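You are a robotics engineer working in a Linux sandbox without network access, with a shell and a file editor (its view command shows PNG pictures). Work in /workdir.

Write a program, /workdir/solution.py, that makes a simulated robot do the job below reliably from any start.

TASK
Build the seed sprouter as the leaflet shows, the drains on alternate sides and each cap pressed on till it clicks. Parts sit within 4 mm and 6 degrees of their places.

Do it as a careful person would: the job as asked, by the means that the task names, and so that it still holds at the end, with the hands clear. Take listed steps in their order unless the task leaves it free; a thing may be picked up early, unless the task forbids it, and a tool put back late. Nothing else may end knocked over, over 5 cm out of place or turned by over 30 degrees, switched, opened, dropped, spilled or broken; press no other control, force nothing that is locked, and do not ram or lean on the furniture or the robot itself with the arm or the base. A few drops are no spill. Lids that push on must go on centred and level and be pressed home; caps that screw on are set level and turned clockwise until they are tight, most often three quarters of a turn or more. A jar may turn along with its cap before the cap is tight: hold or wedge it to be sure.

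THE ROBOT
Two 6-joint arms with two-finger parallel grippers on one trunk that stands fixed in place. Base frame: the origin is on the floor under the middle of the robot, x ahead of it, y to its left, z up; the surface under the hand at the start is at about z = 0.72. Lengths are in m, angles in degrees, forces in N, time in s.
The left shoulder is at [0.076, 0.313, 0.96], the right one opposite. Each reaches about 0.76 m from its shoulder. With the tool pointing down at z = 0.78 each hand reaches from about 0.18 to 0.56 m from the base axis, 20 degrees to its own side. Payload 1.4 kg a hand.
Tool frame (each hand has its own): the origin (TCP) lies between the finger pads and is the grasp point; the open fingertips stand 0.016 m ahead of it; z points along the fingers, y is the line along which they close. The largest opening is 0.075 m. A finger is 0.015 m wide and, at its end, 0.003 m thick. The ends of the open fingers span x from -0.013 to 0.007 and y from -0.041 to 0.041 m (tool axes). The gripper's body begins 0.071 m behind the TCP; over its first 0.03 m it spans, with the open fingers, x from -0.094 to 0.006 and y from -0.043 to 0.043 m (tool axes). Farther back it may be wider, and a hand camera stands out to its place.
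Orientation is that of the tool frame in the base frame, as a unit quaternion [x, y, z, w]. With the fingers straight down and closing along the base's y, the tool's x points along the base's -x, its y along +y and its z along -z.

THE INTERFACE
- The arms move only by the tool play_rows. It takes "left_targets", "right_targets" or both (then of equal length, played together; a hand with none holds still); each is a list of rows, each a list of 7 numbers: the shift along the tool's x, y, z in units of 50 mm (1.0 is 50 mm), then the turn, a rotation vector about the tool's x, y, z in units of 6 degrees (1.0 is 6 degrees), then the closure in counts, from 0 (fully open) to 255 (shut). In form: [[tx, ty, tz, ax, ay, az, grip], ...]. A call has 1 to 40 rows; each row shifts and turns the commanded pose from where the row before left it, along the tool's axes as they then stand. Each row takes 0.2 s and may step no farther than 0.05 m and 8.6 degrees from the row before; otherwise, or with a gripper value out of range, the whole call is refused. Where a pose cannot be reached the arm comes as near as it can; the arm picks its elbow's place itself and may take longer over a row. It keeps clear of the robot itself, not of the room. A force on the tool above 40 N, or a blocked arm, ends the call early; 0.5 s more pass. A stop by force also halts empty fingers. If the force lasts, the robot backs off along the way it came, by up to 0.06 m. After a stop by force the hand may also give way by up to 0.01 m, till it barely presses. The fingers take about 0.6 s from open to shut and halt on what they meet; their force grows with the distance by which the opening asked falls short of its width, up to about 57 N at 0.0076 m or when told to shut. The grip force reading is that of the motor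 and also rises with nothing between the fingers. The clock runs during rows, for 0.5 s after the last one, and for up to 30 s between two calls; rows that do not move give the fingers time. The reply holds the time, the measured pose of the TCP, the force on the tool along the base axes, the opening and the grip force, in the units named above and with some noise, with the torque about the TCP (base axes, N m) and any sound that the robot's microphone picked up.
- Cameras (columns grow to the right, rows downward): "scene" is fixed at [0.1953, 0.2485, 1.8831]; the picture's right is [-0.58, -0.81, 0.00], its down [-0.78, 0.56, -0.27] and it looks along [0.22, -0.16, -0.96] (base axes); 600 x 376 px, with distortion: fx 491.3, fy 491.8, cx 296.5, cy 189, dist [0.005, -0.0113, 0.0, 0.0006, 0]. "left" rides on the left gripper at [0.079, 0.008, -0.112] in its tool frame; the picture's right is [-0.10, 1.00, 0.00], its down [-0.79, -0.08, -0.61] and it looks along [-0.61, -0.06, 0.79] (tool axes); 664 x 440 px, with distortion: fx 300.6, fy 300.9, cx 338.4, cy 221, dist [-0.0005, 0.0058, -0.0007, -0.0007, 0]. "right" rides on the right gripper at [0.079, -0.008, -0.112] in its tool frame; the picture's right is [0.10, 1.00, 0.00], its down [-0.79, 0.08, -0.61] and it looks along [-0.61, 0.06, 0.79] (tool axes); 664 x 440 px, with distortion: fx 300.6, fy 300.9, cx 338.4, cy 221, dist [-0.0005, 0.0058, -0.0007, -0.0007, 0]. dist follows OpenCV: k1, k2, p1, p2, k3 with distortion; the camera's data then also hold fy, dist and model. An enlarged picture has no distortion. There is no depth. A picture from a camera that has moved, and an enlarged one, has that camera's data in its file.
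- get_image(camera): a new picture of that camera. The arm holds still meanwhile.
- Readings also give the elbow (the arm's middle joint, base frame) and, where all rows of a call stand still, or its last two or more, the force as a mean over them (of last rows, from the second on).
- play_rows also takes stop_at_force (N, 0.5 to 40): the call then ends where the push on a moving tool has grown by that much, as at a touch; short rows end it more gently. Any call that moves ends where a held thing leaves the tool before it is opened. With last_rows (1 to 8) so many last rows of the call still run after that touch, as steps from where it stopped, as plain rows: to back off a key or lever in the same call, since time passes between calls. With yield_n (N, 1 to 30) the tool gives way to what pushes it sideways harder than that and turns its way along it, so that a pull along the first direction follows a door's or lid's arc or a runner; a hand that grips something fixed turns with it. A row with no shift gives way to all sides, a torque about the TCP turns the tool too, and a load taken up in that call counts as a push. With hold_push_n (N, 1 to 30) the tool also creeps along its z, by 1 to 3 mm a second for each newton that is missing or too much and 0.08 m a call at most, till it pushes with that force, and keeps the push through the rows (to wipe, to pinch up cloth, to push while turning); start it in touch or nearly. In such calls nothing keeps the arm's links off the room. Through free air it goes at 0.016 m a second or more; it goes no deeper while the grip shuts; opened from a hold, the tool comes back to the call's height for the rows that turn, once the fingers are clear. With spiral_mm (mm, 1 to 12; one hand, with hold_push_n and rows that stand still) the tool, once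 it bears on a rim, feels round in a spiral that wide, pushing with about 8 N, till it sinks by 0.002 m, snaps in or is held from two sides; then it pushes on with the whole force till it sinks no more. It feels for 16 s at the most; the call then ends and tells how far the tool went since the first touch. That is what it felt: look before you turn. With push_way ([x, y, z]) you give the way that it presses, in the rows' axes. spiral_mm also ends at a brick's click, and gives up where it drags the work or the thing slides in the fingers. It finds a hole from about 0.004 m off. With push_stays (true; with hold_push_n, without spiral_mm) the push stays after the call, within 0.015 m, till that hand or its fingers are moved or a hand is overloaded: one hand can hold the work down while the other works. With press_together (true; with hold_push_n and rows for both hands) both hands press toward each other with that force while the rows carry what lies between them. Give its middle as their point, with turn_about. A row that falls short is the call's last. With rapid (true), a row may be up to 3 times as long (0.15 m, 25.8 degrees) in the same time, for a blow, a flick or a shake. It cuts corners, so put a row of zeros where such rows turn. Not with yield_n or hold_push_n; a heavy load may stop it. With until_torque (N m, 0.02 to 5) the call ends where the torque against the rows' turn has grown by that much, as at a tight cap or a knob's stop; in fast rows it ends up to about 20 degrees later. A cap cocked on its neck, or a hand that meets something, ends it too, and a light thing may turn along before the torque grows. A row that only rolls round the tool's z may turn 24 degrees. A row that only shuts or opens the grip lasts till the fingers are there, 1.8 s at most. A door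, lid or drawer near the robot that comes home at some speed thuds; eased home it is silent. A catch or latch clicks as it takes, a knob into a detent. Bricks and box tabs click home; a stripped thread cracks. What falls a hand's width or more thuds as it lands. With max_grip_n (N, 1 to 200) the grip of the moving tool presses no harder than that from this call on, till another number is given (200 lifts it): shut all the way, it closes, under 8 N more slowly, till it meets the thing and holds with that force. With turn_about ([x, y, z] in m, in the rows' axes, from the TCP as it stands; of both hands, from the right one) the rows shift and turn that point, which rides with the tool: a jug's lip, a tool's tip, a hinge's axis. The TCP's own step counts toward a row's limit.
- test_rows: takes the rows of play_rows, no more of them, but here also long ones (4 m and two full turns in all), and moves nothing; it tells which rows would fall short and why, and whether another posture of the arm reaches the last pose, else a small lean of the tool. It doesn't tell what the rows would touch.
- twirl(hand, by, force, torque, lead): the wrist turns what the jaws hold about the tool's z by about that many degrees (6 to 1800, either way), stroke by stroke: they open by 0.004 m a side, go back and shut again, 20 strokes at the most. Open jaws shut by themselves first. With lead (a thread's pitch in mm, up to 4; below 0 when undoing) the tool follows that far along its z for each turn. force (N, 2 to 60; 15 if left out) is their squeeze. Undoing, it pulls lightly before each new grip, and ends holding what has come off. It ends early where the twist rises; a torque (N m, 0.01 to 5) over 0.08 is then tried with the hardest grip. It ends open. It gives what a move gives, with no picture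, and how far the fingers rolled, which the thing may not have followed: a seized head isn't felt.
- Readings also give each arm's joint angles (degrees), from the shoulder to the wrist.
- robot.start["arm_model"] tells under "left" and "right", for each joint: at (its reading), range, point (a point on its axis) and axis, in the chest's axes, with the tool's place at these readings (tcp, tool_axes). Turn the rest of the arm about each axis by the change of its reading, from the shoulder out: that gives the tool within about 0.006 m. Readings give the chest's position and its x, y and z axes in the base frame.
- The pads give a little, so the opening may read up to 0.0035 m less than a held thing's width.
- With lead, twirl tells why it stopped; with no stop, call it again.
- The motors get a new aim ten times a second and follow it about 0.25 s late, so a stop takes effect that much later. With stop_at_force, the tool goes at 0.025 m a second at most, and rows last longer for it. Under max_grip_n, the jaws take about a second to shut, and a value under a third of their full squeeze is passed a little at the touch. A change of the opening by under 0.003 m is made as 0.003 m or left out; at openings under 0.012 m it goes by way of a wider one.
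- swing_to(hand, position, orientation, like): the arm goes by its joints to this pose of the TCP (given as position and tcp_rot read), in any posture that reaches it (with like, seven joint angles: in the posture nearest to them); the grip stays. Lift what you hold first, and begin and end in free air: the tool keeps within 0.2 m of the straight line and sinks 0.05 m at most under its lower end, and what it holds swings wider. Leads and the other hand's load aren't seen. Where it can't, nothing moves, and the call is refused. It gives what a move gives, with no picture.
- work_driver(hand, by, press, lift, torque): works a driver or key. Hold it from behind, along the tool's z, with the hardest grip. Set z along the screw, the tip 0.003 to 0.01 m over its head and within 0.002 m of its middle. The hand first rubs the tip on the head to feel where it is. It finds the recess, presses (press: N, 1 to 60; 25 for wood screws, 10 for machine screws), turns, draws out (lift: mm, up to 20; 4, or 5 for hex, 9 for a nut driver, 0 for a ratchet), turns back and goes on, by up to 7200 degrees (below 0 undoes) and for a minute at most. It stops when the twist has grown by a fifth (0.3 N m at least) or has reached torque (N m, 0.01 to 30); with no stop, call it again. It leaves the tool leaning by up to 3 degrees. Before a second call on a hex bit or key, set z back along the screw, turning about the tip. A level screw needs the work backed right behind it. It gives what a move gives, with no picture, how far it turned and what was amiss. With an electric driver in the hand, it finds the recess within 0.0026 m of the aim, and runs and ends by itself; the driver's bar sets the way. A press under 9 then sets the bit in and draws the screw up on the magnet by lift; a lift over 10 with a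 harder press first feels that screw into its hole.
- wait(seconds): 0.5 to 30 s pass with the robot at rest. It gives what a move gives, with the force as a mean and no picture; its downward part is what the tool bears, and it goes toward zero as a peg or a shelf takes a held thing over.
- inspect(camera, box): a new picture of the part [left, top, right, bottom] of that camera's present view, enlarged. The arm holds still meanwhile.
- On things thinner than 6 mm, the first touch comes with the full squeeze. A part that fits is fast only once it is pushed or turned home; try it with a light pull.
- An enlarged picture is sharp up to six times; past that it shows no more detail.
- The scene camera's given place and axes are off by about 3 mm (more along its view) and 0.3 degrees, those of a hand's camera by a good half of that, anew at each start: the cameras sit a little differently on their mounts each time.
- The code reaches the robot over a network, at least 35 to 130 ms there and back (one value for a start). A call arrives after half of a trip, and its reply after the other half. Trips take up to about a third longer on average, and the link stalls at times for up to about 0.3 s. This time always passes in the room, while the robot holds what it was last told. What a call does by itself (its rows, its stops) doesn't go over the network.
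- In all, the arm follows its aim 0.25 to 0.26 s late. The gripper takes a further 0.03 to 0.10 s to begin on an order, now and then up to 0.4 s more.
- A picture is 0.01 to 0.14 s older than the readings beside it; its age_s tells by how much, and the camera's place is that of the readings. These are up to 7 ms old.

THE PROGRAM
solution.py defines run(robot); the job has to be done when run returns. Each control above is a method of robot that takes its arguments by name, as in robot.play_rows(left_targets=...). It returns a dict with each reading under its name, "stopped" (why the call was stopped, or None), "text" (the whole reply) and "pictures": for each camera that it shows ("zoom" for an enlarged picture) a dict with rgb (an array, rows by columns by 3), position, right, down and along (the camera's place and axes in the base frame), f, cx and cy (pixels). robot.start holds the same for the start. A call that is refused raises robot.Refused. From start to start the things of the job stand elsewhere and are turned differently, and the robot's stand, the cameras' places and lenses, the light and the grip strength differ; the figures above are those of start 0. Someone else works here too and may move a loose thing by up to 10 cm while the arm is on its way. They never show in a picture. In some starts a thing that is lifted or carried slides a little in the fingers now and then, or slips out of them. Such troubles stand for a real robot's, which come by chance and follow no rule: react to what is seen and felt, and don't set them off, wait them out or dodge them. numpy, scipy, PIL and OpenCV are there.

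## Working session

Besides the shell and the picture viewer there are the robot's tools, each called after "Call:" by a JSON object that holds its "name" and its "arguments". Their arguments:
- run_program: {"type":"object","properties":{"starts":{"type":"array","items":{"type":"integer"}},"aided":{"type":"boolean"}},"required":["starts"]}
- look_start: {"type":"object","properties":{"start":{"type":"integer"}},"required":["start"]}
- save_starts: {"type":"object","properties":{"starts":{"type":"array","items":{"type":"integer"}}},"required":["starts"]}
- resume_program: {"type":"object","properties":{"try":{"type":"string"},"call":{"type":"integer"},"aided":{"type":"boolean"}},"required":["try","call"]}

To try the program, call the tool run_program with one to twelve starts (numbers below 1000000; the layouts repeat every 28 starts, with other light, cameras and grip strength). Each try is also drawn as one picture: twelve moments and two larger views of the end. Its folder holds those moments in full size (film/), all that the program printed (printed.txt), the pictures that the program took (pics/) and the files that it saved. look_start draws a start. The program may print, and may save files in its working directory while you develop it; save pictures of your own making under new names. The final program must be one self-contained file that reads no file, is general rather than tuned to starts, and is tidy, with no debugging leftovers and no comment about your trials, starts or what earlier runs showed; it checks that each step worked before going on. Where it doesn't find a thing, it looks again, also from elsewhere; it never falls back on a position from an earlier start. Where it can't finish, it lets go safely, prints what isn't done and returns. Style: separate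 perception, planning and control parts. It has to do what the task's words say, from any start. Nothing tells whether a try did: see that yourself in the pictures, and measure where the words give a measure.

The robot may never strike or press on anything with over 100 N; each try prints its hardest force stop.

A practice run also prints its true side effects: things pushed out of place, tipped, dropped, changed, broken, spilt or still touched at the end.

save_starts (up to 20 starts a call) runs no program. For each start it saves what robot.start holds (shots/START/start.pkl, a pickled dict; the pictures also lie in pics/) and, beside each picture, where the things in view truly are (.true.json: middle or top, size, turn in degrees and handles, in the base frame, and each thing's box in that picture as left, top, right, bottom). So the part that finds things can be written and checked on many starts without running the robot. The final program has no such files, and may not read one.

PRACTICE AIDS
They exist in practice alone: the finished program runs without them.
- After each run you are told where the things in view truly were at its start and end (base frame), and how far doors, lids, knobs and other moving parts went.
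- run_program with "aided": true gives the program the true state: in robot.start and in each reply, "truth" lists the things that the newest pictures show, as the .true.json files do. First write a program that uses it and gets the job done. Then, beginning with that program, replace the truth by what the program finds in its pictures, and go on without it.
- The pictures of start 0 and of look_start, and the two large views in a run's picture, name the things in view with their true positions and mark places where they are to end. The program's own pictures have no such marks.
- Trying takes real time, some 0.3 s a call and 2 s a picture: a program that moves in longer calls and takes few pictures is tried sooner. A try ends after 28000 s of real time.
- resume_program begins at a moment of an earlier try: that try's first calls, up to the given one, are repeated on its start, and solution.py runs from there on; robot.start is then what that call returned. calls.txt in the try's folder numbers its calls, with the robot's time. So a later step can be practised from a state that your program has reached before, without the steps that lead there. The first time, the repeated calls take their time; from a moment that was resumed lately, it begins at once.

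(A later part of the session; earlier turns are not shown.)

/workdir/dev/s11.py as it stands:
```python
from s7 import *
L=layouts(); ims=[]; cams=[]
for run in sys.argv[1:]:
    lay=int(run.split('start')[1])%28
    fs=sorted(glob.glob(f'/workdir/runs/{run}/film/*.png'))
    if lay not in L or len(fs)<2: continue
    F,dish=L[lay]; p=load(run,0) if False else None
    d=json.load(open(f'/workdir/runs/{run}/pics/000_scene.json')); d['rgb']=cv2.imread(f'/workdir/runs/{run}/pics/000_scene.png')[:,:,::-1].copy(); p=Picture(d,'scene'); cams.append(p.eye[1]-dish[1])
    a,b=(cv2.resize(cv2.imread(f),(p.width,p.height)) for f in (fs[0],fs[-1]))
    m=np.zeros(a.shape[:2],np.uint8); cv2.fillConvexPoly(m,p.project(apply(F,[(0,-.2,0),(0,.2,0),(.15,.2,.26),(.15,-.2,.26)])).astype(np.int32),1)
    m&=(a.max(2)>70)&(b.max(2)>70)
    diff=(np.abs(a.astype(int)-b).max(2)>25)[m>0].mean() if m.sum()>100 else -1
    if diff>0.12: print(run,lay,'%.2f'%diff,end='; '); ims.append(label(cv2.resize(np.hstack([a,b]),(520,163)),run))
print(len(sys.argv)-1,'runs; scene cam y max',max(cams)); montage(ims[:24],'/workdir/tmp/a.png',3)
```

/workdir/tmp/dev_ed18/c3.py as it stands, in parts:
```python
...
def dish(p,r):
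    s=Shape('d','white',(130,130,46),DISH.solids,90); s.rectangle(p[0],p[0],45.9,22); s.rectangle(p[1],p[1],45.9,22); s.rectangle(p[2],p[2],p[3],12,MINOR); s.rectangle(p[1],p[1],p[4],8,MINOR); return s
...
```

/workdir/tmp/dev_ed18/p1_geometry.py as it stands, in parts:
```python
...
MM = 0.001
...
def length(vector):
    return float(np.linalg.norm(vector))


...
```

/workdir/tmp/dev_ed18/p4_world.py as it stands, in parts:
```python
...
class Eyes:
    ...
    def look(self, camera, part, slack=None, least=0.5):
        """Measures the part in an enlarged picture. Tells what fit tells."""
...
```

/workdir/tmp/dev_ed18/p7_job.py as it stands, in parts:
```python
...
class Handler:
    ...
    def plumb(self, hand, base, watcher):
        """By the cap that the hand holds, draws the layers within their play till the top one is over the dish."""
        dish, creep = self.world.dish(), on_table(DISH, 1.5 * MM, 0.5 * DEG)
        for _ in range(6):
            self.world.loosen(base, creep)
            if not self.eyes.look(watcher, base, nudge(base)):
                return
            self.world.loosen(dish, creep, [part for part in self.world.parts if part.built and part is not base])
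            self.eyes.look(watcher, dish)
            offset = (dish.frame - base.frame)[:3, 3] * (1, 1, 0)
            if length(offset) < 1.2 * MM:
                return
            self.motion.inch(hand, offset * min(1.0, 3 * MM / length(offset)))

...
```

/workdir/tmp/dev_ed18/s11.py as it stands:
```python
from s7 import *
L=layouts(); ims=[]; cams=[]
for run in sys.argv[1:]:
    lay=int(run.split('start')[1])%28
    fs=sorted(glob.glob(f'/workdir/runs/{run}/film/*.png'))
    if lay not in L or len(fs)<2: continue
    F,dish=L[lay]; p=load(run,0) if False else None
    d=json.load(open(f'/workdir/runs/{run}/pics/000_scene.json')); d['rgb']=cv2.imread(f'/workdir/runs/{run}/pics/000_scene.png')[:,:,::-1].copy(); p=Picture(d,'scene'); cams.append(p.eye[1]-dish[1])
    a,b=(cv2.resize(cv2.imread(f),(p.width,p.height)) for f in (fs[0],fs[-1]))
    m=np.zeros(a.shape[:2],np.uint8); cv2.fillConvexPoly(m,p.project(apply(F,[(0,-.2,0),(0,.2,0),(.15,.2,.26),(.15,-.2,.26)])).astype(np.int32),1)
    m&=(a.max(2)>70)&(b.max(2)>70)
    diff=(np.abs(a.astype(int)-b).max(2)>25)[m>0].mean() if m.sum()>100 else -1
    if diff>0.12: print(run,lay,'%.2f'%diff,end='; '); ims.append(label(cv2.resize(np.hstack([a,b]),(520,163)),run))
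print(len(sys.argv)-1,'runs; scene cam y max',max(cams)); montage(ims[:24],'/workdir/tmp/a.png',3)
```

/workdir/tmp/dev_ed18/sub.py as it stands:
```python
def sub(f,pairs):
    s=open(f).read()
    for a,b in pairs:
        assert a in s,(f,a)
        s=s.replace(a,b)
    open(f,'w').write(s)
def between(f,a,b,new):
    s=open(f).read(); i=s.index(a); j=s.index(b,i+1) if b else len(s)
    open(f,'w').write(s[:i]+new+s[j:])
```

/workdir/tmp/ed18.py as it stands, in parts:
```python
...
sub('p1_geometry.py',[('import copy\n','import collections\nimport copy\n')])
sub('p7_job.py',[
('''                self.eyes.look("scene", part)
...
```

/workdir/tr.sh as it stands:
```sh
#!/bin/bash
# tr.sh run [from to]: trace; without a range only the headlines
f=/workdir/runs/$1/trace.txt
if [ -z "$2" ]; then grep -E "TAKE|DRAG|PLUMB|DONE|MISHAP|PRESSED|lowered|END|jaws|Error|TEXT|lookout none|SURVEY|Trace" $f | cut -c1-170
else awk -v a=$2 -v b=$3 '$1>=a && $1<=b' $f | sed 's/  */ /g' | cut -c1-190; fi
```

```bash
cd /workdir && for r in runs/030_* runs/029_*; do echo -n "${r:5}: "; awk '/plumb from/{s=$0; sub(/.*plumb from/,"",s); n=0; f=1} f&&/inch/{n++} /PLUMB/{t=$0; sub(/.*PLUMB/,"",t); sub(/base.*/,"",t); printf "%s->%s(%d) ",s,t,n; f=0}' $r/trace.txt | sed 's/  */ /g; s/\[ /[/g'; grep "END stack" $r/trace.txt | sed 's/.*END stack//' ; done | paste - - | cut -c1-260 | head -20
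```

```text
030_start68:  [0.5 0.2]-> [0.1 -0.1] (0) [1.1 -0.1]-> [1.6 -0.4] (6) [2.6 0.7]-> [1. -0.2] (5) [3.3 -0.7]-> [0.7 0.1] (4) [1.5 0.7]-> [0.6 -0.5] (4)  seed(0.1,-0.1) seed(1.6,-0.1) seed(1.0,-0.4) wate(0.7,-0.1) lid(0.6,-0.5)	030_start70:  [0.3 -0.6]-> [-0.2 -0.
030_start72:  [-0.2 -0.6]-> [-0.3 -0.7] (0) [-0.5 -0.5]-> [0. -0.1] (0) [0.4 0. ]-> [0.8 -0.6] (5) [0.6 -0.7]-> [-0.4 -0.7] (4) [-1. -0.4]-> [0.1 -0.5] (3)  seed(-0.4,-0.8) seed(-0.0,-0.2) seed(0.7,-0.6) wate(-0.6,-0.7) lid(-0.0,-0.7)	030_start73:  [-0.2 -0.4]
030_start74:  [0.3 -0.1]-> [-0.4 0.1] (0) [0.1 -0.8]-> [-0.4 -0.7] (0) [-0.3 -1.3]-> [-0.3 0.1] (5) [-0.3 0.4]-> [-0.2 0.3] (0) [-0.5 -0.4]-> [-0.7 -0.2] (0)  seed(-0.5,0.0) seed(-0.4,-0.9) seed(-0.2,0.1) wate(-0.1,0.3) lid(-0.6,-0.1)	030_start75:  [0.4 -0.3]-
030_start77:  [0.4 0.1]-> [0.6 -0.1] (0) [0.7 -0.4]-> [0.2 -0.9] (0) [1.4 -3.5]-> [-0.5 0. ] (4) [-0.5 -0.6]-> [-0. -1.9] (6) [-0.3 -0.2]-> [0.3 -0.8] (4)  seed(0.3,-0.3) seed(0.0,-0.8) seed(-0.3,0.1) wate(0.4,-1.7) lid(0.3,-0.8)	030_start79:  [-0.3 -0.1]-> [-
030_start88:  [0. -0.1]-> [-0.1 0.5] (0) [0.7 0.4]-> [0.7 -0.4] (0) [1.1 -0.4]-> [1.6 -1.1] (6) [1.4 -1.3]-> [1.1 -0.5] (4) [2. 0.6]-> [0.9 -0.3] (3)  seed(-0.1,0.5) seed(0.6,-0.5) seed(1.6,-0.9) wate(1.3,-0.5) lid(0.8,-0.3)	030_start89:  [0. -0.2]-> [0.6 -0.3
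030_start92:  [0. 0.9]-> [-0.4 0.7] (0) [0.4 0.8]-> [0.3 0.4] (0) [-0.1 0.3]-> [0.8 0.1] (0) [0.7 0.1]-> [1.3 -0.7] (6) [1.4 0.4]-> [0.8 0.1] (4)  seed(-0.3,0.7) seed(0.4,0.6) seed(0.9,0.2) wate(0.9,-0.8) lid(0.7,0.1)	030_start93:  [-0.3 -1. ]-> [-0.5 -0.9] (0
029_start71:  [0.8 -0.5]-> [0.1 -0.1] (0) [0.4 -0.6]-> [1.4 -1.3] (6) [1.3 -0.5]-> [-0.2 -0.4] (3) [-0.4 -0.2]-> [0.9 0.2] (3) [1.5 1.4]-> [0.7 -0.2] (4)  seed(0.1,-0.2) seed(1.2,-0.6) seed(-0.3,-0.4) wate(0.9,0.1) lid(0.7,-0.2)	029_start80:  [0. 0.]-> [-0.1 0
```

```bash
cd /workdir && ./tr.sh 030_start93 | grep -n "PLUMB" ; grep -n "plumb from" runs/030_start93/trace.txt
```

```text
13: 201  213.7   PLUMB [-0.5 -0.9] base  dish 
27: 331  372.3   PLUMB [ 0.6 -0.3] base  dish 
47: 524  603.0   PLUMB [-0.2 -1.1] base  dish 
56: 625  732.1   PLUMB [ 0.7 -0.9] base  dish 
65: 708  835.8   PLUMB [-0.3 -1. ] base  dish 
413: 199  213.7   plumb from [-0.3 -1. ]
697: 329  372.3   plumb from [ 0.6 -0.6]
1116: 507  595.6   plumb from [ 1.8 -3.3]
1319: 608  724.7   plumb from [ 0. -2.]
1509: 699  830.5   plumb from [ 0.6 -1.3]
```

```bash
cd /workdir && ./tr.sh 030_start93 496 528 | grep -v loosen | cut -c1-170; ./tr.sh 030_start88 470 560 | grep -A40 "plumb from" | grep -v loosen | cut -c1-170 | head -40
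```

```text
 496 581.6 fit r x6.0 siphon cap n37 m0.94 0.00 r0.00 s0.94 [0.1 0.1 -0.2|0.3 0.1 0.0] sd [0.8 0.9 0.9|2.0 1.3 0.8]
 496 581.6 LOWER from [-0.1 0.1 16.3|0.0 -0.1 0.0] in hand (11,0,-701.2 y30.1 t134.6)
 496 581.6 inch [-0. -0. -2.5] lag 0.0
 497 583.1 play l 2 d=2.5 g255 (417.5 -82.2 164.2) F [-0.2, 0.2, 1.8] o=17.6 
 497 583.1 inch [-0. -0. -2.5] lag 0.0
 498 584.1 play l 2 d=2.5 g255 (417.2 -82.2 161.4) F [0.1, 0.0, 1.4] o=17.6 
 498 584.1 inch [-0. -0. -2.5] lag -0.3
 499 585.1 play l 2 d=2.5 g255 (417.1 -81.7 160.0) F [0.4, -0.8, 0.9] o=17.6 
 499 585.1 inch [-0. -0. -2.5] lag 0.8
 500 586.2 play l 2 d=2.5 g255 (417.4 -82.0 157.2) F [-0.3, 0.1, 2.1] o=17.6 
 500 586.2 inch [-0. -0. -2.5] lag 0.5
 501 587.2 play l 2 d=2.5 g255 (417.4 -82.0 153.9) F [0.3, -0.5, 0.9] o=17.6 
 501 587.2 inch [-0. -0. -2.5] lag -0.3
 502 588.2 play l 2 d=2.5 g255 (417.4 -81.7 152.1) F [-1.6, 0.3, 1.6] o=17.6 
 502 588.2 inch [-0. -0. -2.2] lag 0.4
 503 589.2 play l 2 d=2.2 g255 (417.6 -82.5 151.4) F [-1.6, 2.1, 5.0] o=17.6 
 503 589.2 lowered [-0.1 0.1 1.0|-0.2 -0.2 0.0] lag 1.9
 504 590.9 play l 5 d=23.1 g255 (417.5 -81.6 150.2) F [1.0, -1.2, 8.2] o=17.6 
 504 590.9 pushed 6.0 F [ 1. -1.2 8.2] drift [-0.1 0.9 -1.2|0.1 0.0 0.2]
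 505 592.1 play l 3 d=14.8 g255 (416.2 -80.8 148.6) F [0.3, -1.3, 10.8] o=17.6 
 505 592.1 pushed 9.5 F [ 0.3 -1.3 10.8] drift [-1.4 1.7 -1.6|0.4 0.2 0.1]
 506 593.3 play l 3 d=15.0 g255 (415.5 -79.6 146.0) F [0.6, -0.8, 15.0] o=17.6 
 506 593.3 TEXT heard: snap
 506 593.3 pushed 13.0 F [ 0.6 -0.8 15. ] drift [-2.1 2.9 -2.6|0.8 0.6 0.2]
 507 595.6 play l 8 d=50.6 g255 (418.3 -84.1 150.1) F [-1.8, 1.8, 7.9] o=17.6 
 507 595.6 pushed 0.0 F [-1.8 1.8 7.9] drift [0.7 -1.6 4.1|-0.8 -0.3 -0.1]
 507 595.6 PRESSED clicked True
 507 595.6 plumb from [ 1.8 -3.3]
 508 595.6 fit r x3.1 seed tray n122 m0.85 0.58 r0.43 s0.67 [-1.3 -3.5 0.2|0.1 0.2 2.0] sd [2.2 2.2 0.6|0.3 0.3 0.8]
 508 595.6 fit r x3.1 seed tray n122 m0.93 0.60 r0.34 s0.70 [-1.2 -3.6 0.2|0.4 0.1 2.3] sd [4.8 4.8 0.6|0.3 0.4 2.9]
 509 595.6 fit r x3.6 drip dish n65 m0.35 0.56 r0.00 s0.42 [-1.8 -3.5 -0.2|-0.1 -0.1 1.6] sd [3.3 3.3 1.0|0.4 0.4 1.1]
 509 595.6 inch [-0.5 3. -0. ] lag 4.1
 510 597.1 play l 2 d=3.0 g255 (418.4 -83.9 150.4) F [0.2, -1.2, 4.4] o=17.6 
 511 597.1 fit r x3.1 seed tray n123 m0.92 0.60 r0.34 s0.70 [-1.2 -0.7 -0.1|-0.0 -0.0 1.8] sd [2.2 2.3 0.6|0.3 0.3 0.8]
 511 597.1 fit r x3.1 seed tray n123 m0.92 0.61 r0.34 s0.70 [-1.2 -0.7 -0.1|-0.0 -0.0 1.8] sd [4.8 4.8 0.6|0.3 0.3 2.9]
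 512 597.1 fit r x3.6 drip dish n65 m0.34 0.57 r0.00 s0.42 [-1.5 -3.7 -0.2|-0.0 -0.1 1.7] sd [3.9 3.9 1.0|0.4 0.4 1.3]
 512 597.1 inch [ 0.1 3. -0. ] lag 4.4
 513 598.6 play l 2 d=3.0 g255 (419.0 -83.1 150.6) F [0.3, -2.8, 3.8] o=17.6 
 514 598.6 fit r x3.1 seed tray n122 m0.92 0.61 r0.34 s0.70 [-0.1 0.1 -0.1|-0.0 -0.0 0.3] sd [2.2 2.3 0.6|0.3 0.3 0.8]
 514 598.6 fit r x3.1 seed tray n122 m0.92 0.61 r0.34 s0.70 [-0.1 0.1 -0.1|-0.0 -0.0 0.3] sd [4.8 4.8 0.6|0.4 0.3 2.9]
 515 598.6 fit r x3.5 drip dish n62 m0.38 0.58 r0.00 s0.45 [-1.6 -3.5 -0.1|0.0 -0.0 1.7] sd [4.5 4.5 1.0|0.5 0.5 1.5]
 515 598.6 inch [ 0.1 3. -0. ] lag 4.6
 516 600.1 play l 2 d=3.0 g255 (419.1 -81.0 150.9) F [2.0, -3.4, 2.2] o=17.6 
 517 600.1 fit r x3.1 seed tray n123 m0.93 0.82 r0.38 s0.76 [-0.1 1.7 -0.0|-0.0 -0.0 -0.0] sd [2.2 2.3 0.6|0.3 0.3 0.8]
 517 600.1 fit r x3.1 seed tray n123 m0.93 0.82 r0.38 s0.76 [-0.1 1.7 -0.0|-0.0 -0.0 0.0] sd [4.8 4.8 0.6|0.4 0.3 2.9]
 518 600.1 fit r x3.5 drip dish n63 m0.38 0.58 r0.00 s0.44 [-1.6 -3.6 -0.1|-0.0 0.0 1.7] sd [4.9 5.0 1.0|0.5 0.5 1.7]
 518 600.1 inch [ 0.2 3. -0. ] lag 4.9
 519 601.6 play l 2 d=3.0 g255 (419.2 -78.3 150.8) F [2.0, -4.2, 1.1] o=17.6 
 520 601.6 fit r x3.1 seed tray n122 m0.93 0.83 r0.37 s0.77 [0.0 2.7 -0.0|-0.0 -0.0 -0.1] sd [2.2 2.3 0.6|0.3 0.3 0.8]
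 520 601.6 fit r x3.1 seed tray n122 m0.93 0.83 r0.37 s0.77 [0.0 2.7 -0.0|-0.0 -0.0 -0.1] sd [4.8 4.8 0.6|0.4 0.3 2.9]
 521 601.6 fit r x3.5 drip dish n63 m0.38 0.54 r0.00 s0.43 [-1.8 -3.6 -0.1|-0.0 0.1 1.8] sd [5.4 5.4 1.0|0.5 0.5 1.8]
 521 601.6 inch [ 0.5 3. -0. ] lag 4.8
 522 603.0 play l 2 d=3.0 g255 (419.3 -76.6 151.3) F [0.9, -4.5, 1.0] o=17.6 
 523 603.0 fit r x3.1 seed tray n122 m0.94 0.83 r0.49 s0.80 [0.1 1.7 0.3|-0.4 -0.0 0.1] sd [2.2 2.3 0.6|0.3 0.3 0.8]
 523 603.0 fit r x3.1 seed tray n122 m0.94 0.83 r0.49 s0.80 [0.1 1.7 0.2|-0.4 -0.0 0.0] sd [4.8 4.8 0.6|0.3 0.3 2.9]
 524 603.0 fit r x3.5 drip dish n57 m0.41 0.52 r0.00 s0.44 [-1.3 -2.8 -0.1|0.0 -0.1 1.8] sd [5.8 5.8 1.1|0.5 0.5 1.9]
 524 603.0 PLUMB [-0.2 -1.1] base dish 
 524 603.0 let go at [1.9 2.8 0.9|-2.3 -1.0 -0.0]
 525 605.2 play l 2 d=0.0 g163 (419.0 -77.8 151.9) F [0.5, -2.0, -0.4] o=27.6 
 526 607.4 play l 8 d=62.0 g163 (419.3 -77.5 204.5) F [0.6, -0.4, -1.5] o=27.6 
 527 607.4 fit r x3.2 seed tray n150 m0.95 0.84 r0.62 s0.84 [-0.2 -1.2 -0.2|0.1 0.0 -0.1] sd [0.7 0.8 0.5|0.3 0.3 0.4]
 527 607.4 fit r x3.2 seed tray n150 m0.96 0.84 r0.62 s0.84 [-0.2 -1.3 -0.1|0.1 0.0 -0.1] sd [4.3 4.3 0.6|0.3 0.3 2.9]
 527 607.4 DONE siphon cap rel [0.0 0.0 0.0|0.0 0.0 0.0] at (426,-84,120.1 y-26.5 t0.2)
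 527 607.4 tick siphon cap
 527 607.4 TAKE water tray (340,-247,-0.0 y-107.8 t0.0) right lean 10 cost 2.9 
 528 611.9 play l 17 d=478.3 g163 (285.7 338.1 274.8) F [1.6, 0.8, 0.8] o=27.6 
 527 587.6 plumb from [ 1.4 -1.3]
 528 587.6 fit r x3.2 water tray n117 m0.91 0.77 r0.72 s0.83 [0.3 -0.3 -0.6|-0.1 0.1 -0.0] sd [2.3 2.2 0.8|0.4 0.4 0.8]
 528 587.6 fit r x3.2 water tray n117 m0.91 0.77 r0.72 s0.83 [0.3 -0.4 -0.6|-0.2 0.1 -0.0] sd [4.8 4.8 0.8|0.4 0.4 2.9]
 529 587.6 fit r x4.0 drip dish n44 m0.97 0.89 r0.00 s0.95 [-0.9 -0.4 0.2|-0.3 0.1 -0.0] sd [2.6 2.7 1.1|0.5 0.5 0.9]
 529 587.6 inch [-2.1 1.5 -0. ] lag 1.7
 530 588.9 play l 2 d=2.5 g255 (427.6 -5.2 170.3) F [3.6, -1.2, 7.2] o=17.8 
 531 588.9 fit r x3.2 water tray n117 m0.91 0.77 r0.71 s0.82 [0.3 -0.1 -0.3|-0.1 -0.0 -0.0] sd [2.3 2.2 0.7|0.3 0.3 0.8]
 531 588.9 fit r x3.2 water tray n117 m0.91 0.77 r0.70 s0.82 [0.3 -0.1 -0.3|-0.1 -0.0 -0.0] sd [4.8 4.8 0.7|0.4 0.4 2.9]
 532 588.9 fit r x4.0 drip dish n44 m0.97 0.95 r0.00 s0.96 [-0.5 -0.1 0.1|-0.2 0.0 -0.0] sd [2.4 2.2 1.1|0.4 0.5 0.8]
 532 588.9 inch [-2.5 1.6 -0. ] lag 1.8
 533 590.2 play l 2 d=3.0 g255 (426.7 -5.6 170.1) F [2.9, -2.1, 6.0] o=17.8 
 534 590.2 fit r x3.2 water tray n116 m0.89 0.75 r0.72 s0.82 [-0.1 0.2 -0.0|-0.0 -0.1 -0.0] sd [2.2 2.2 0.6|0.3 0.3 0.8]
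 534 590.2 fit r x3.2 water tray n116 m0.89 0.75 r0.72 s0.82 [-0.1 0.2 -0.0|-0.0 -0.1 0.0] sd [4.8 4.8 0.6|0.4 0.3 2.9]
 535 590.2 fit r x4.0 drip dish n30 m0.97 0.89 r0.00 s0.95 [0.1 0.0 0.3|-0.2 0.1 -0.0] sd [2.3 2.2 1.0|0.4 0.5 0.8]
 535 590.2 inch [-2.3 1.6 -0. ] lag 1.6
 536 591.5 play l 2 d=2.8 g255 (426.4 -5.6 170.1) F [4.8, -2.8, 5.1] o=17.8 
 537 591.5 fit r x3.2 water tray n116 m0.90 0.75 r0.72 s0.81 [-0.1 0.1 0.1|-0.0 -0.1 -0.0] sd [2.2 2.2 0.6|0.3 0.3 0.8]
 537 591.5 fit r x3.2 water tray n116 m0.90 0.75 r0.72 s0.81 [-0.1 0.1 0.1|-0.0 -0.1 -0.0] sd [4.8 4.8 0.6|0.4 0.3 2.9]
 538 591.5 fit r x4.0 drip dish n44 m0.97 0.93 r0.00 s0.96 [-0.1 -0.0 0.2|-0.1 0.1 -0.0] sd [2.3 2.2 1.0|0.4 0.5 0.8]
 538 591.5 inch [-2.2 1.5 -0. ] lag 1.6
 539 592.7 play l 2 d=2.7 g255 (425.5 -4.5 169.9) F [3.9, -2.9, 3.1] o=17.8 
 540 592.7 fit r x3.2 water tray n119 m0.89 0.70 r0.74 s0.80 [-1.3 1.0 0.0|0.0 -0.1 0.1] sd [2.2 2.2 0.5|0.3 0.3 0.8]
 540 592.7 fit r x3.2 water tray n119 m0.89 0.69 r0.74 s0.80 [-1.3 1.0 0.1|0.0 -0.1 0.1] sd [4.8 4.8 0.6|0.4 0.3 2.9]
 541 592.7 fit r x4.0 drip dish n44 m0.98 0.93 r0.00 s0.96 [-0.2 -0.1 0.2|-0.1 0.0 -0.0] sd [2.3 2.2 1.0|0.4 0.5 0.8]
 541 592.7 PLUMB [ 1.1 -0.5] base dish 
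 541 592.7 let go at [0.0 -0.7 -0.0|-1.8 -1.2 -0.0]
 542 594.2 play l 2 d=0.0 g163 (422.2 -1.4 167.6) F [1.7, -0.4, 0.8] o=27.7 
 543 596.2 play l 7 d=54.3 g163 (423.7 -1.7 218.7) F [1.5, -0.2, -1.1] o=27.7 
 544 596.2 fit r x3.3 water tray n137 m0.91 0.71 r0.74 s0.82 [0.1 0.2 0.0|0.1 0.0 -0.0] sd [0.7 0.5 0.5|0.3 0.3 0.4]
 544 596.2 fit r x3.3 water tray n137 m0.92 0.71 r0.74 s0.82 [0.1 0.2 -0.0|0.1 0.0 -0.0] sd [4.3 4.3 0.5|0.3 0.3 2.9]
```

```bash
cd /workdir && for r in runs/030_* runs/029_* runs/023_* ; do awk -v R=${r:5} '/plumb from/{f=1;k++;s=""} f&&/fit.*drip dish/{s=$0} /PLUMB/{f=0; if(s==""){print R,k,"none"} else {sub(/.*drip dish/,"",s); split(s,a," "); m=substr(a[2],2)+0; if(m<0.62) print R,k,s}}' $r/trace.txt; done | cut -c1-120
```

```text
030_start72 4 none
030_start72 5 none
030_start93 2  n0 m0.00 0.91 r0.00 s0.91 [1.0 1.0 -0.1|0.0 -0.0 0.1] sd [2.6 2.6 1.0|0.4 0.4 0.9]
030_start93 3  n57 m0.41 0.52 r0.00 s0.44 [-1.3 -2.8 -0.1|0.0 -0.1 1.8] sd [5.8 5.8 1.1|0.5 0.5 1.9]
030_start93 5 none
023_start14 1 none
023_start14 2 none
023_start14 3 none
023_start14 4 none
023_start14 5 none
023_start15 1 none
023_start15 2 none
023_start15 3 none
023_start15 4 none
023_start15 5 none
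023_start16 1 none
023_start16 2 none
023_start16 3 none
023_start16 4 none
023_start16 5 none
023_start17 1 none
023_start17 2 none
023_start17 3 none
023_start17 4 none
023_start17 5 none
023_start18 1 none
023_start18 2 none
023_start18 3 none
023_start18 4 none
023_start18 5 none
023_start19 1 none
023_start19 2 none
023_start19 3 none
023_start19 4 none
023_start19 5 none
023_start20 1 none
023_start20 2 none
023_start20 3 none
023_start20 4 none
023_start20 5 none
023_start21 1 none
023_start21 2 none
023_start21 3 none
023_start21 4 none
023_start21 5 none
023_start22 1 none
023_start22 2 none
023_start22 3 none
023_start22 4 none
023_start22 5 none
023_start23 1 none
023_start23 2 none
023_start23 3 none
023_start23 4 none
023_start23 5 none
023_start24 1 none
023_start24 2 none
023_start24 3 none
023_start25 1 none
023_start25 2 none
023_start25 3 none
023_start25 4 none
023_start25 5 none
```

```bash
cd /workdir && cat > tmp/ed20.py <<'E'
from sub import *
sub('p7_job.py',[('''            self.eyes.look(watcher, dish)
            offset = (dish.frame - base.frame)[:3, 3] * (1, 1, 0)
            if length(offset) < 1.2 * MM:
                return
''','''            astray = self.eyes.look(watcher, dish) is False
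            offset = (dish.frame - base.frame)[:3, 3] * (1, 1, 0)
            if astray or length(offset) < 1.2 * MM:
                return
''')])
E
cd dev && PYTHONPATH=. python3 ../tmp/ed20.py && cd .. && ./build.sh && cd dev && export OMP_NUM_THREADS=1 OPENBLAS_NUM_THREADS=1
A="022_start57 022_start58 022_start59 022_start60 022_start62 022_start63 022_start64 022_start65 022_start66 022_start67 030_start68"; B="023_start14 023_start15 023_start16 023_start17 023_start19 023_start20 023_start21 023_start22 023_start23 023_start25 030_start93"
(python3 t6.py $A > ../tmp/t6_a.txt 2>&1 &) ; python3 t6.py $B > ../tmp/t6_b.txt 2>&1; sleep 20; cat ../tmp/t6_a.txt ../tmp/t6_b.txt
```

```text
2646 lines
57 . . . . . . . . si5/20 R5.5/10:wa2/20 si6/45 . . | end 28@8 mid 27@4 rows 987 51s
58 . . . . . . . . . . . . ve5/38 | end 29@12 mid 19@9 rows 924 33s
59 . . . . . . R11.0/43:se4/20 . . R5.4/0:wa1/20 si6/45 . . | end 24@10 mid 25@11 rows 1118 65s
60 . . . . . . . di6/10 . . si6/45 . ve5/38 | end 27@10 mid 21@3 wall 17@6 rows 939 42s
62 . . . . . si6/45 . di4/20 si6/52 R5.9/0:wa2/20 si8/52 li4/45 . | end 19@10 mid 16@11 wall 19@5 rows 1029 62s
63 . . . . . . . . . R5.7/10:wa2/20 si5/38 . ve5/52 | end 29@12 mid 21@10 wall 16@3 rows 1027 37s
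64 [rescue sip 11.8/55] . . . . . . . . . . si4/30 . . | end 29@13 mid 26@12 rows 993 30s
65 . . . se5/30 . . . . si4/38 wa4/0 si5/45 . ve5/38 | end 29@12 mid 25@9 rows 992 43s
66 . FAIL-div . . FAIL-div . . FAIL-div si5/10 . si6/45 . . | end 21@10 mid 25@10 rows 796 46s
67 . . . . . . . . . . si4/38 . . | end 29@12 mid 24@6 rows 898 29s
14 . . . . . . . . si5/38 R5.6/10:wa2/20 si6/52 . ve5/38 | end 15@8 mid 26@3 rows 1004 47s
15 [drag sip 5.8/62] . FAIL-div . . FAIL-div si4/38 . FAIL-div si5/45 . si6/52 . . | end 29@13 mid 26@10 rows 767 25s
16 . . . . . . . . si5/45 . si5/38 . ve5/38 | end 29@12 mid 24@9 wall 24@10 rows 893 41s
17 . . . . . . . . si5/49 . si5/45 . . | end 14@10 mid 17@10 rows 983 34s
19 . . . . . . . . . wa5/0 si5/49 . ve4/38 | end 29@12 mid 24@9 wall 25@6 rows 926 43s
20 . FAIL-div . . FAIL-div . R6.6/40:se2/10 FAIL-div si4/38 . si5/38 . . | end 29@12 mid 25@11 rows 807 32s
21 [rescue see 1.7/30] . . . . . . . . si5/38 . si6/45 . . | end 29@13 mid 25@5 rows 960 35s
22 . . . . . . . . . R5.9/0:wa2/20 si7/49 . ve6/52 | end 29@12 mid 26@11 wall 28@5 rows 1059 47s
23 . . . . . si4/38 . . si4/38 wa5/47 si5/30 . . | end 12@10 mid 25@10 rows 988 51s
25 [rescue ven 7.6/45] [rescue sip 10.5/55] [rescue sip 3.3/30] . . . . . . . . . R6.2/10:wa2/30 si6/52 . ve5/30 | end 19@15 mid 26@15 wall 11@6 rows 1214 56s
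93 . . . se5/30 . . . . si4/38 wa4/0 si5/45 . ve5/38 | end 29@12 mid 25@9 rows 996 42s
```

Call:
{"name": "run_program", "arguments": {"starts": [120,98]}}

```text
start 120: the program ran to its end; ended at 803 s after 700 calls; force stops 0; side effects: none; picture: runs/031_start120/film.png
truly, at the start (base frame, m): green seed tray middle [0.432, 0.176, 0.741], turned -174.0 degrees; white tray divider middle [0.342, -0.242, 0.739], turned -111.0 degrees; green seed tray middle [0.408, 0.333, 0.741], turned -87.0 degrees; white tray divider middle [0.328, -0.279, 0.739], turned -111.0 degrees; green seed tray middle [0.341, 0.508, 0.741], turned 38.0 degrees; white tray divider middle [0.313, -0.316, 0.739], turned -111.0 degrees; blue water tray middle [0.495, -0.177, 0.741], turned 177.0 degrees; sprouter lid middle [0.613, -0.356, 0.74], turned 166.0 degrees; red siphon cap middle [0.542, 0.327, 0.73], turned -175.0 degrees; red siphon cap middle [0.758, 0.289, 0.73], turned -35.0 degrees; red siphon cap middle [0.599, 0.108, 0.73], turned 141.0 degrees; red siphon cap middle [0.598, 0.411, 0.73], turned -74.0 degrees; yellow vent cap middle [0.53, 0.377, 0.728], turned 44.0 degrees; white drip dish middle [0.422, 0.0, 0.743], turned -90.0 degrees; divider holder middle [0.328, -0.279, 0.728], turned -111.0 degrees
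truly, at the end (base frame, m): green seed tray middle [0.422, 0.0, 0.815], turned 90.0 degrees; white tray divider middle [0.423, 0.001, 0.781], turned -90.0 degrees; green seed tray middle [0.422, 0.0, 0.78], turned -90.0 degrees; white tray divider middle [0.423, 0.0, 0.816], turned -90.0 degrees; green seed tray middle [0.422, -0.001, 0.85], turned -90.0 degrees; white tray divider middle [0.423, -0.001, 0.851], turned -90.0 degrees; blue water tray middle [0.423, 0.0, 0.885], turned 90.0 degrees; sprouter lid middle [0.423, 0.0, 0.919], turned 180.0 degrees; red siphon cap middle [0.422, -0.033, 0.78], turned -155.0 degrees; red siphon cap middle [0.422, -0.034, 0.85], turned 110.0 degrees; yellow vent cap middle [0.423, 0.0, 0.938], turned 0.0 degrees; divider holder middle [0.328, -0.279, 0.728], turned -111.0 degrees; froth sieve middle [0.397, -0.5, 0.734], turned -90.0 degrees; feed hopper middle [0.517, -0.5, 0.741], turned -90.0 degrees; juicer lid middle [0.422, -0.632, 0.768], turned 90.0 degrees; white drip dish middle [0.422, 0.0, 0.743], turned -90.0 degrees
The sprouter is built.

start 98: the program ran to its end; ended at 751 s after 638 calls; force stops 0; side effects: none; picture: runs/031_start98/film.png
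truly, at the start (base frame, m): green seed tray middle [0.506, 0.264, 0.741], turned -177.0 degrees; white tray divider middle [0.474, -0.17, 0.739], turned -118.0 degrees; green seed tray middle [0.41, 0.424, 0.741], turned -93.0 degrees; white tray divider middle [0.455, -0.206, 0.739], turned -118.0 degrees; green seed tray middle [0.43, 0.593, 0.741], turned -156.0 degrees; white tray divider middle [0.437, -0.241, 0.739], turned -118.0 degrees; blue water tray middle [0.462, -0.05, 0.741], turned -88.0 degrees; sprouter lid middle [0.663, -0.212, 0.74], turned -93.0 degrees; red siphon cap middle [0.561, 0.414, 0.73], turned 18.0 degrees; red siphon cap middle [0.625, 0.142, 0.73], turned 38.0 degrees; red siphon cap middle [0.519, 0.376, 0.73], turned -61.0 degrees; red siphon cap middle [0.734, 0.375, 0.73], turned 171.0 degrees; yellow vent cap middle [0.328, 0.162, 0.728], turned -6.0 degrees; froth sieve middle [0.447, -0.4, 0.734], turned -90.0 degrees; juicer lid middle [0.472, -0.532, 0.768], turned 90.0 degrees; grey pulp cup middle [0.452, -0.665, 0.767], turned -90.0 degrees
truly, at the end (base frame, m): green seed tray middle [0.474, 0.099, 0.85], turned -90.0 degrees; white tray divider middle [0.474, 0.099, 0.816], turned -90.0 degrees; green seed tray middle [0.473, 0.099, 0.78], turned -90.0 degrees; white tray divider middle [0.475, 0.099, 0.851], turned -90.0 degrees; green seed tray middle [0.474, 0.099, 0.815], turned 90.0 degrees; white tray divider middle [0.473, 0.1, 0.781], turned -90.0 degrees; blue water tray middle [0.473, 0.099, 0.885], turned 90.0 degrees; sprouter lid middle [0.472, 0.099, 0.919], turned -90.0 degrees; red siphon cap middle [0.474, 0.066, 0.85], turned 83.0 degrees; yellow vent cap middle [0.472, 0.099, 0.938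], turned 8.0 degrees; froth sieve middle [0.447, -0.4, 0.734], turned -90.0 degrees; divider holder middle [0.456, -0.205, 0.728], turned -118.0 degrees; juicer lid middle [0.472, -0.532, 0.768], turned 90.0 degrees; feed hopper middle [0.567, -0.4, 0.741], turned -90.0 degrees; white drip dish middle [0.472, 0.1, 0.743], turned -90.0 degrees; grey pulp cup middle [0.452, -0.665, 0.767], turned -90.0 degrees
The sprouter is built.
```

```bash
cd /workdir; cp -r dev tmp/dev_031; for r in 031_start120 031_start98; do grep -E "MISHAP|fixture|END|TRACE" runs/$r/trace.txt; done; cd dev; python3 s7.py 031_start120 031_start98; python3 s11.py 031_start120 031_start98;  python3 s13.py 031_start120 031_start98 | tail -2
```

```text
      fixture leaflet (746,-20,-49.7 y-0.8 t29.8)
      fixture crock (802,442,-0.0 y-0.0 t0.0)
      fixture wall (500,735,-0.0 y-0.0 t0.0)
 700  803.1 END stack seed(-0.1,0.2) seed(-0.3,0.1) seed(-0.2,-1.0) wate(0.4,-0.9) lid(0.5,-0.8)
 700  803.1 END cpu 87
      fixture leaflet (825,124,-49.7 y7.4 t29.8)
      fixture crock (855,540,-0.0 y-0.0 t0.0)
      fixture wall (500,834,-0.0 y-0.0 t0.0)
 638  751.1 END stack seed(-0.4,-0.2) seed(-0.2,-0.8) seed(1.2,0.0) wate(-0.0,-0.1) lid(0.1,-0.6)
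 638  751.1 END cpu 103
031_start120 8 
031_start98 14 leaflet 24(512l)
2 runs; scene cam y max -0.6770147582421415
  6.  5.  4.  6.]
030_start70 612l gap 4@20/22 (ends 40 6) Fz 20Traceback (most recent call last):
  File "/workdir/dev/s11.py", line 14, in <module>
    print(len(sys.argv)-1,'runs; scene cam y max',max(cams)); montage(ims[:24],'/workdir/tmp/a.png',3)
                                                              ~~~~~~~^^^^^^^^^^^^^^^^^^^^^^^^^^^^^^^^^
  File "/workdir/tools.py", line 5, in montage
    h=max(i.shape[0] for i in ims); w=max(i.shape[1] for i in ims)
ValueError: max() iterable argument is empty
Traceback (most recent call last):
  File "/workdir/dev/s13.py", line 19, in <module>
    for run in sys.argv[1:]: check(run)
                             ~~~~~^^^^^
  File "/workdir/dev/s13.py", line 4, in check
    R=records(run); plays={n:(k,r) for n,k,r in pickle.loads(zlib.decompress(open(f'/workdir/runs/{run}/plays.bin','rb').read()))[0]}; ns=np.array([r.n for r in R]); out=[]
  File "/workdir/dev/fits.py", line 8, in records
    r=Rec(); r.n,r.cam,r.P,r.hid,r.shape,r.guess,r.doubt,r.frame,r.dir=n,cam,P,hid,shp(name,slots),guess,doubt,frame,d
                                                                                   ~~~^^^^^^^^^^^^
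  File "/workdir/dev/fits.py", line 3, in shp
    def shp(n,slots): return holder_shape(tuple(slots)) if slots is not None else BY[n]
                                                                                  ~~^^^
KeyError: 'leaflet'
```

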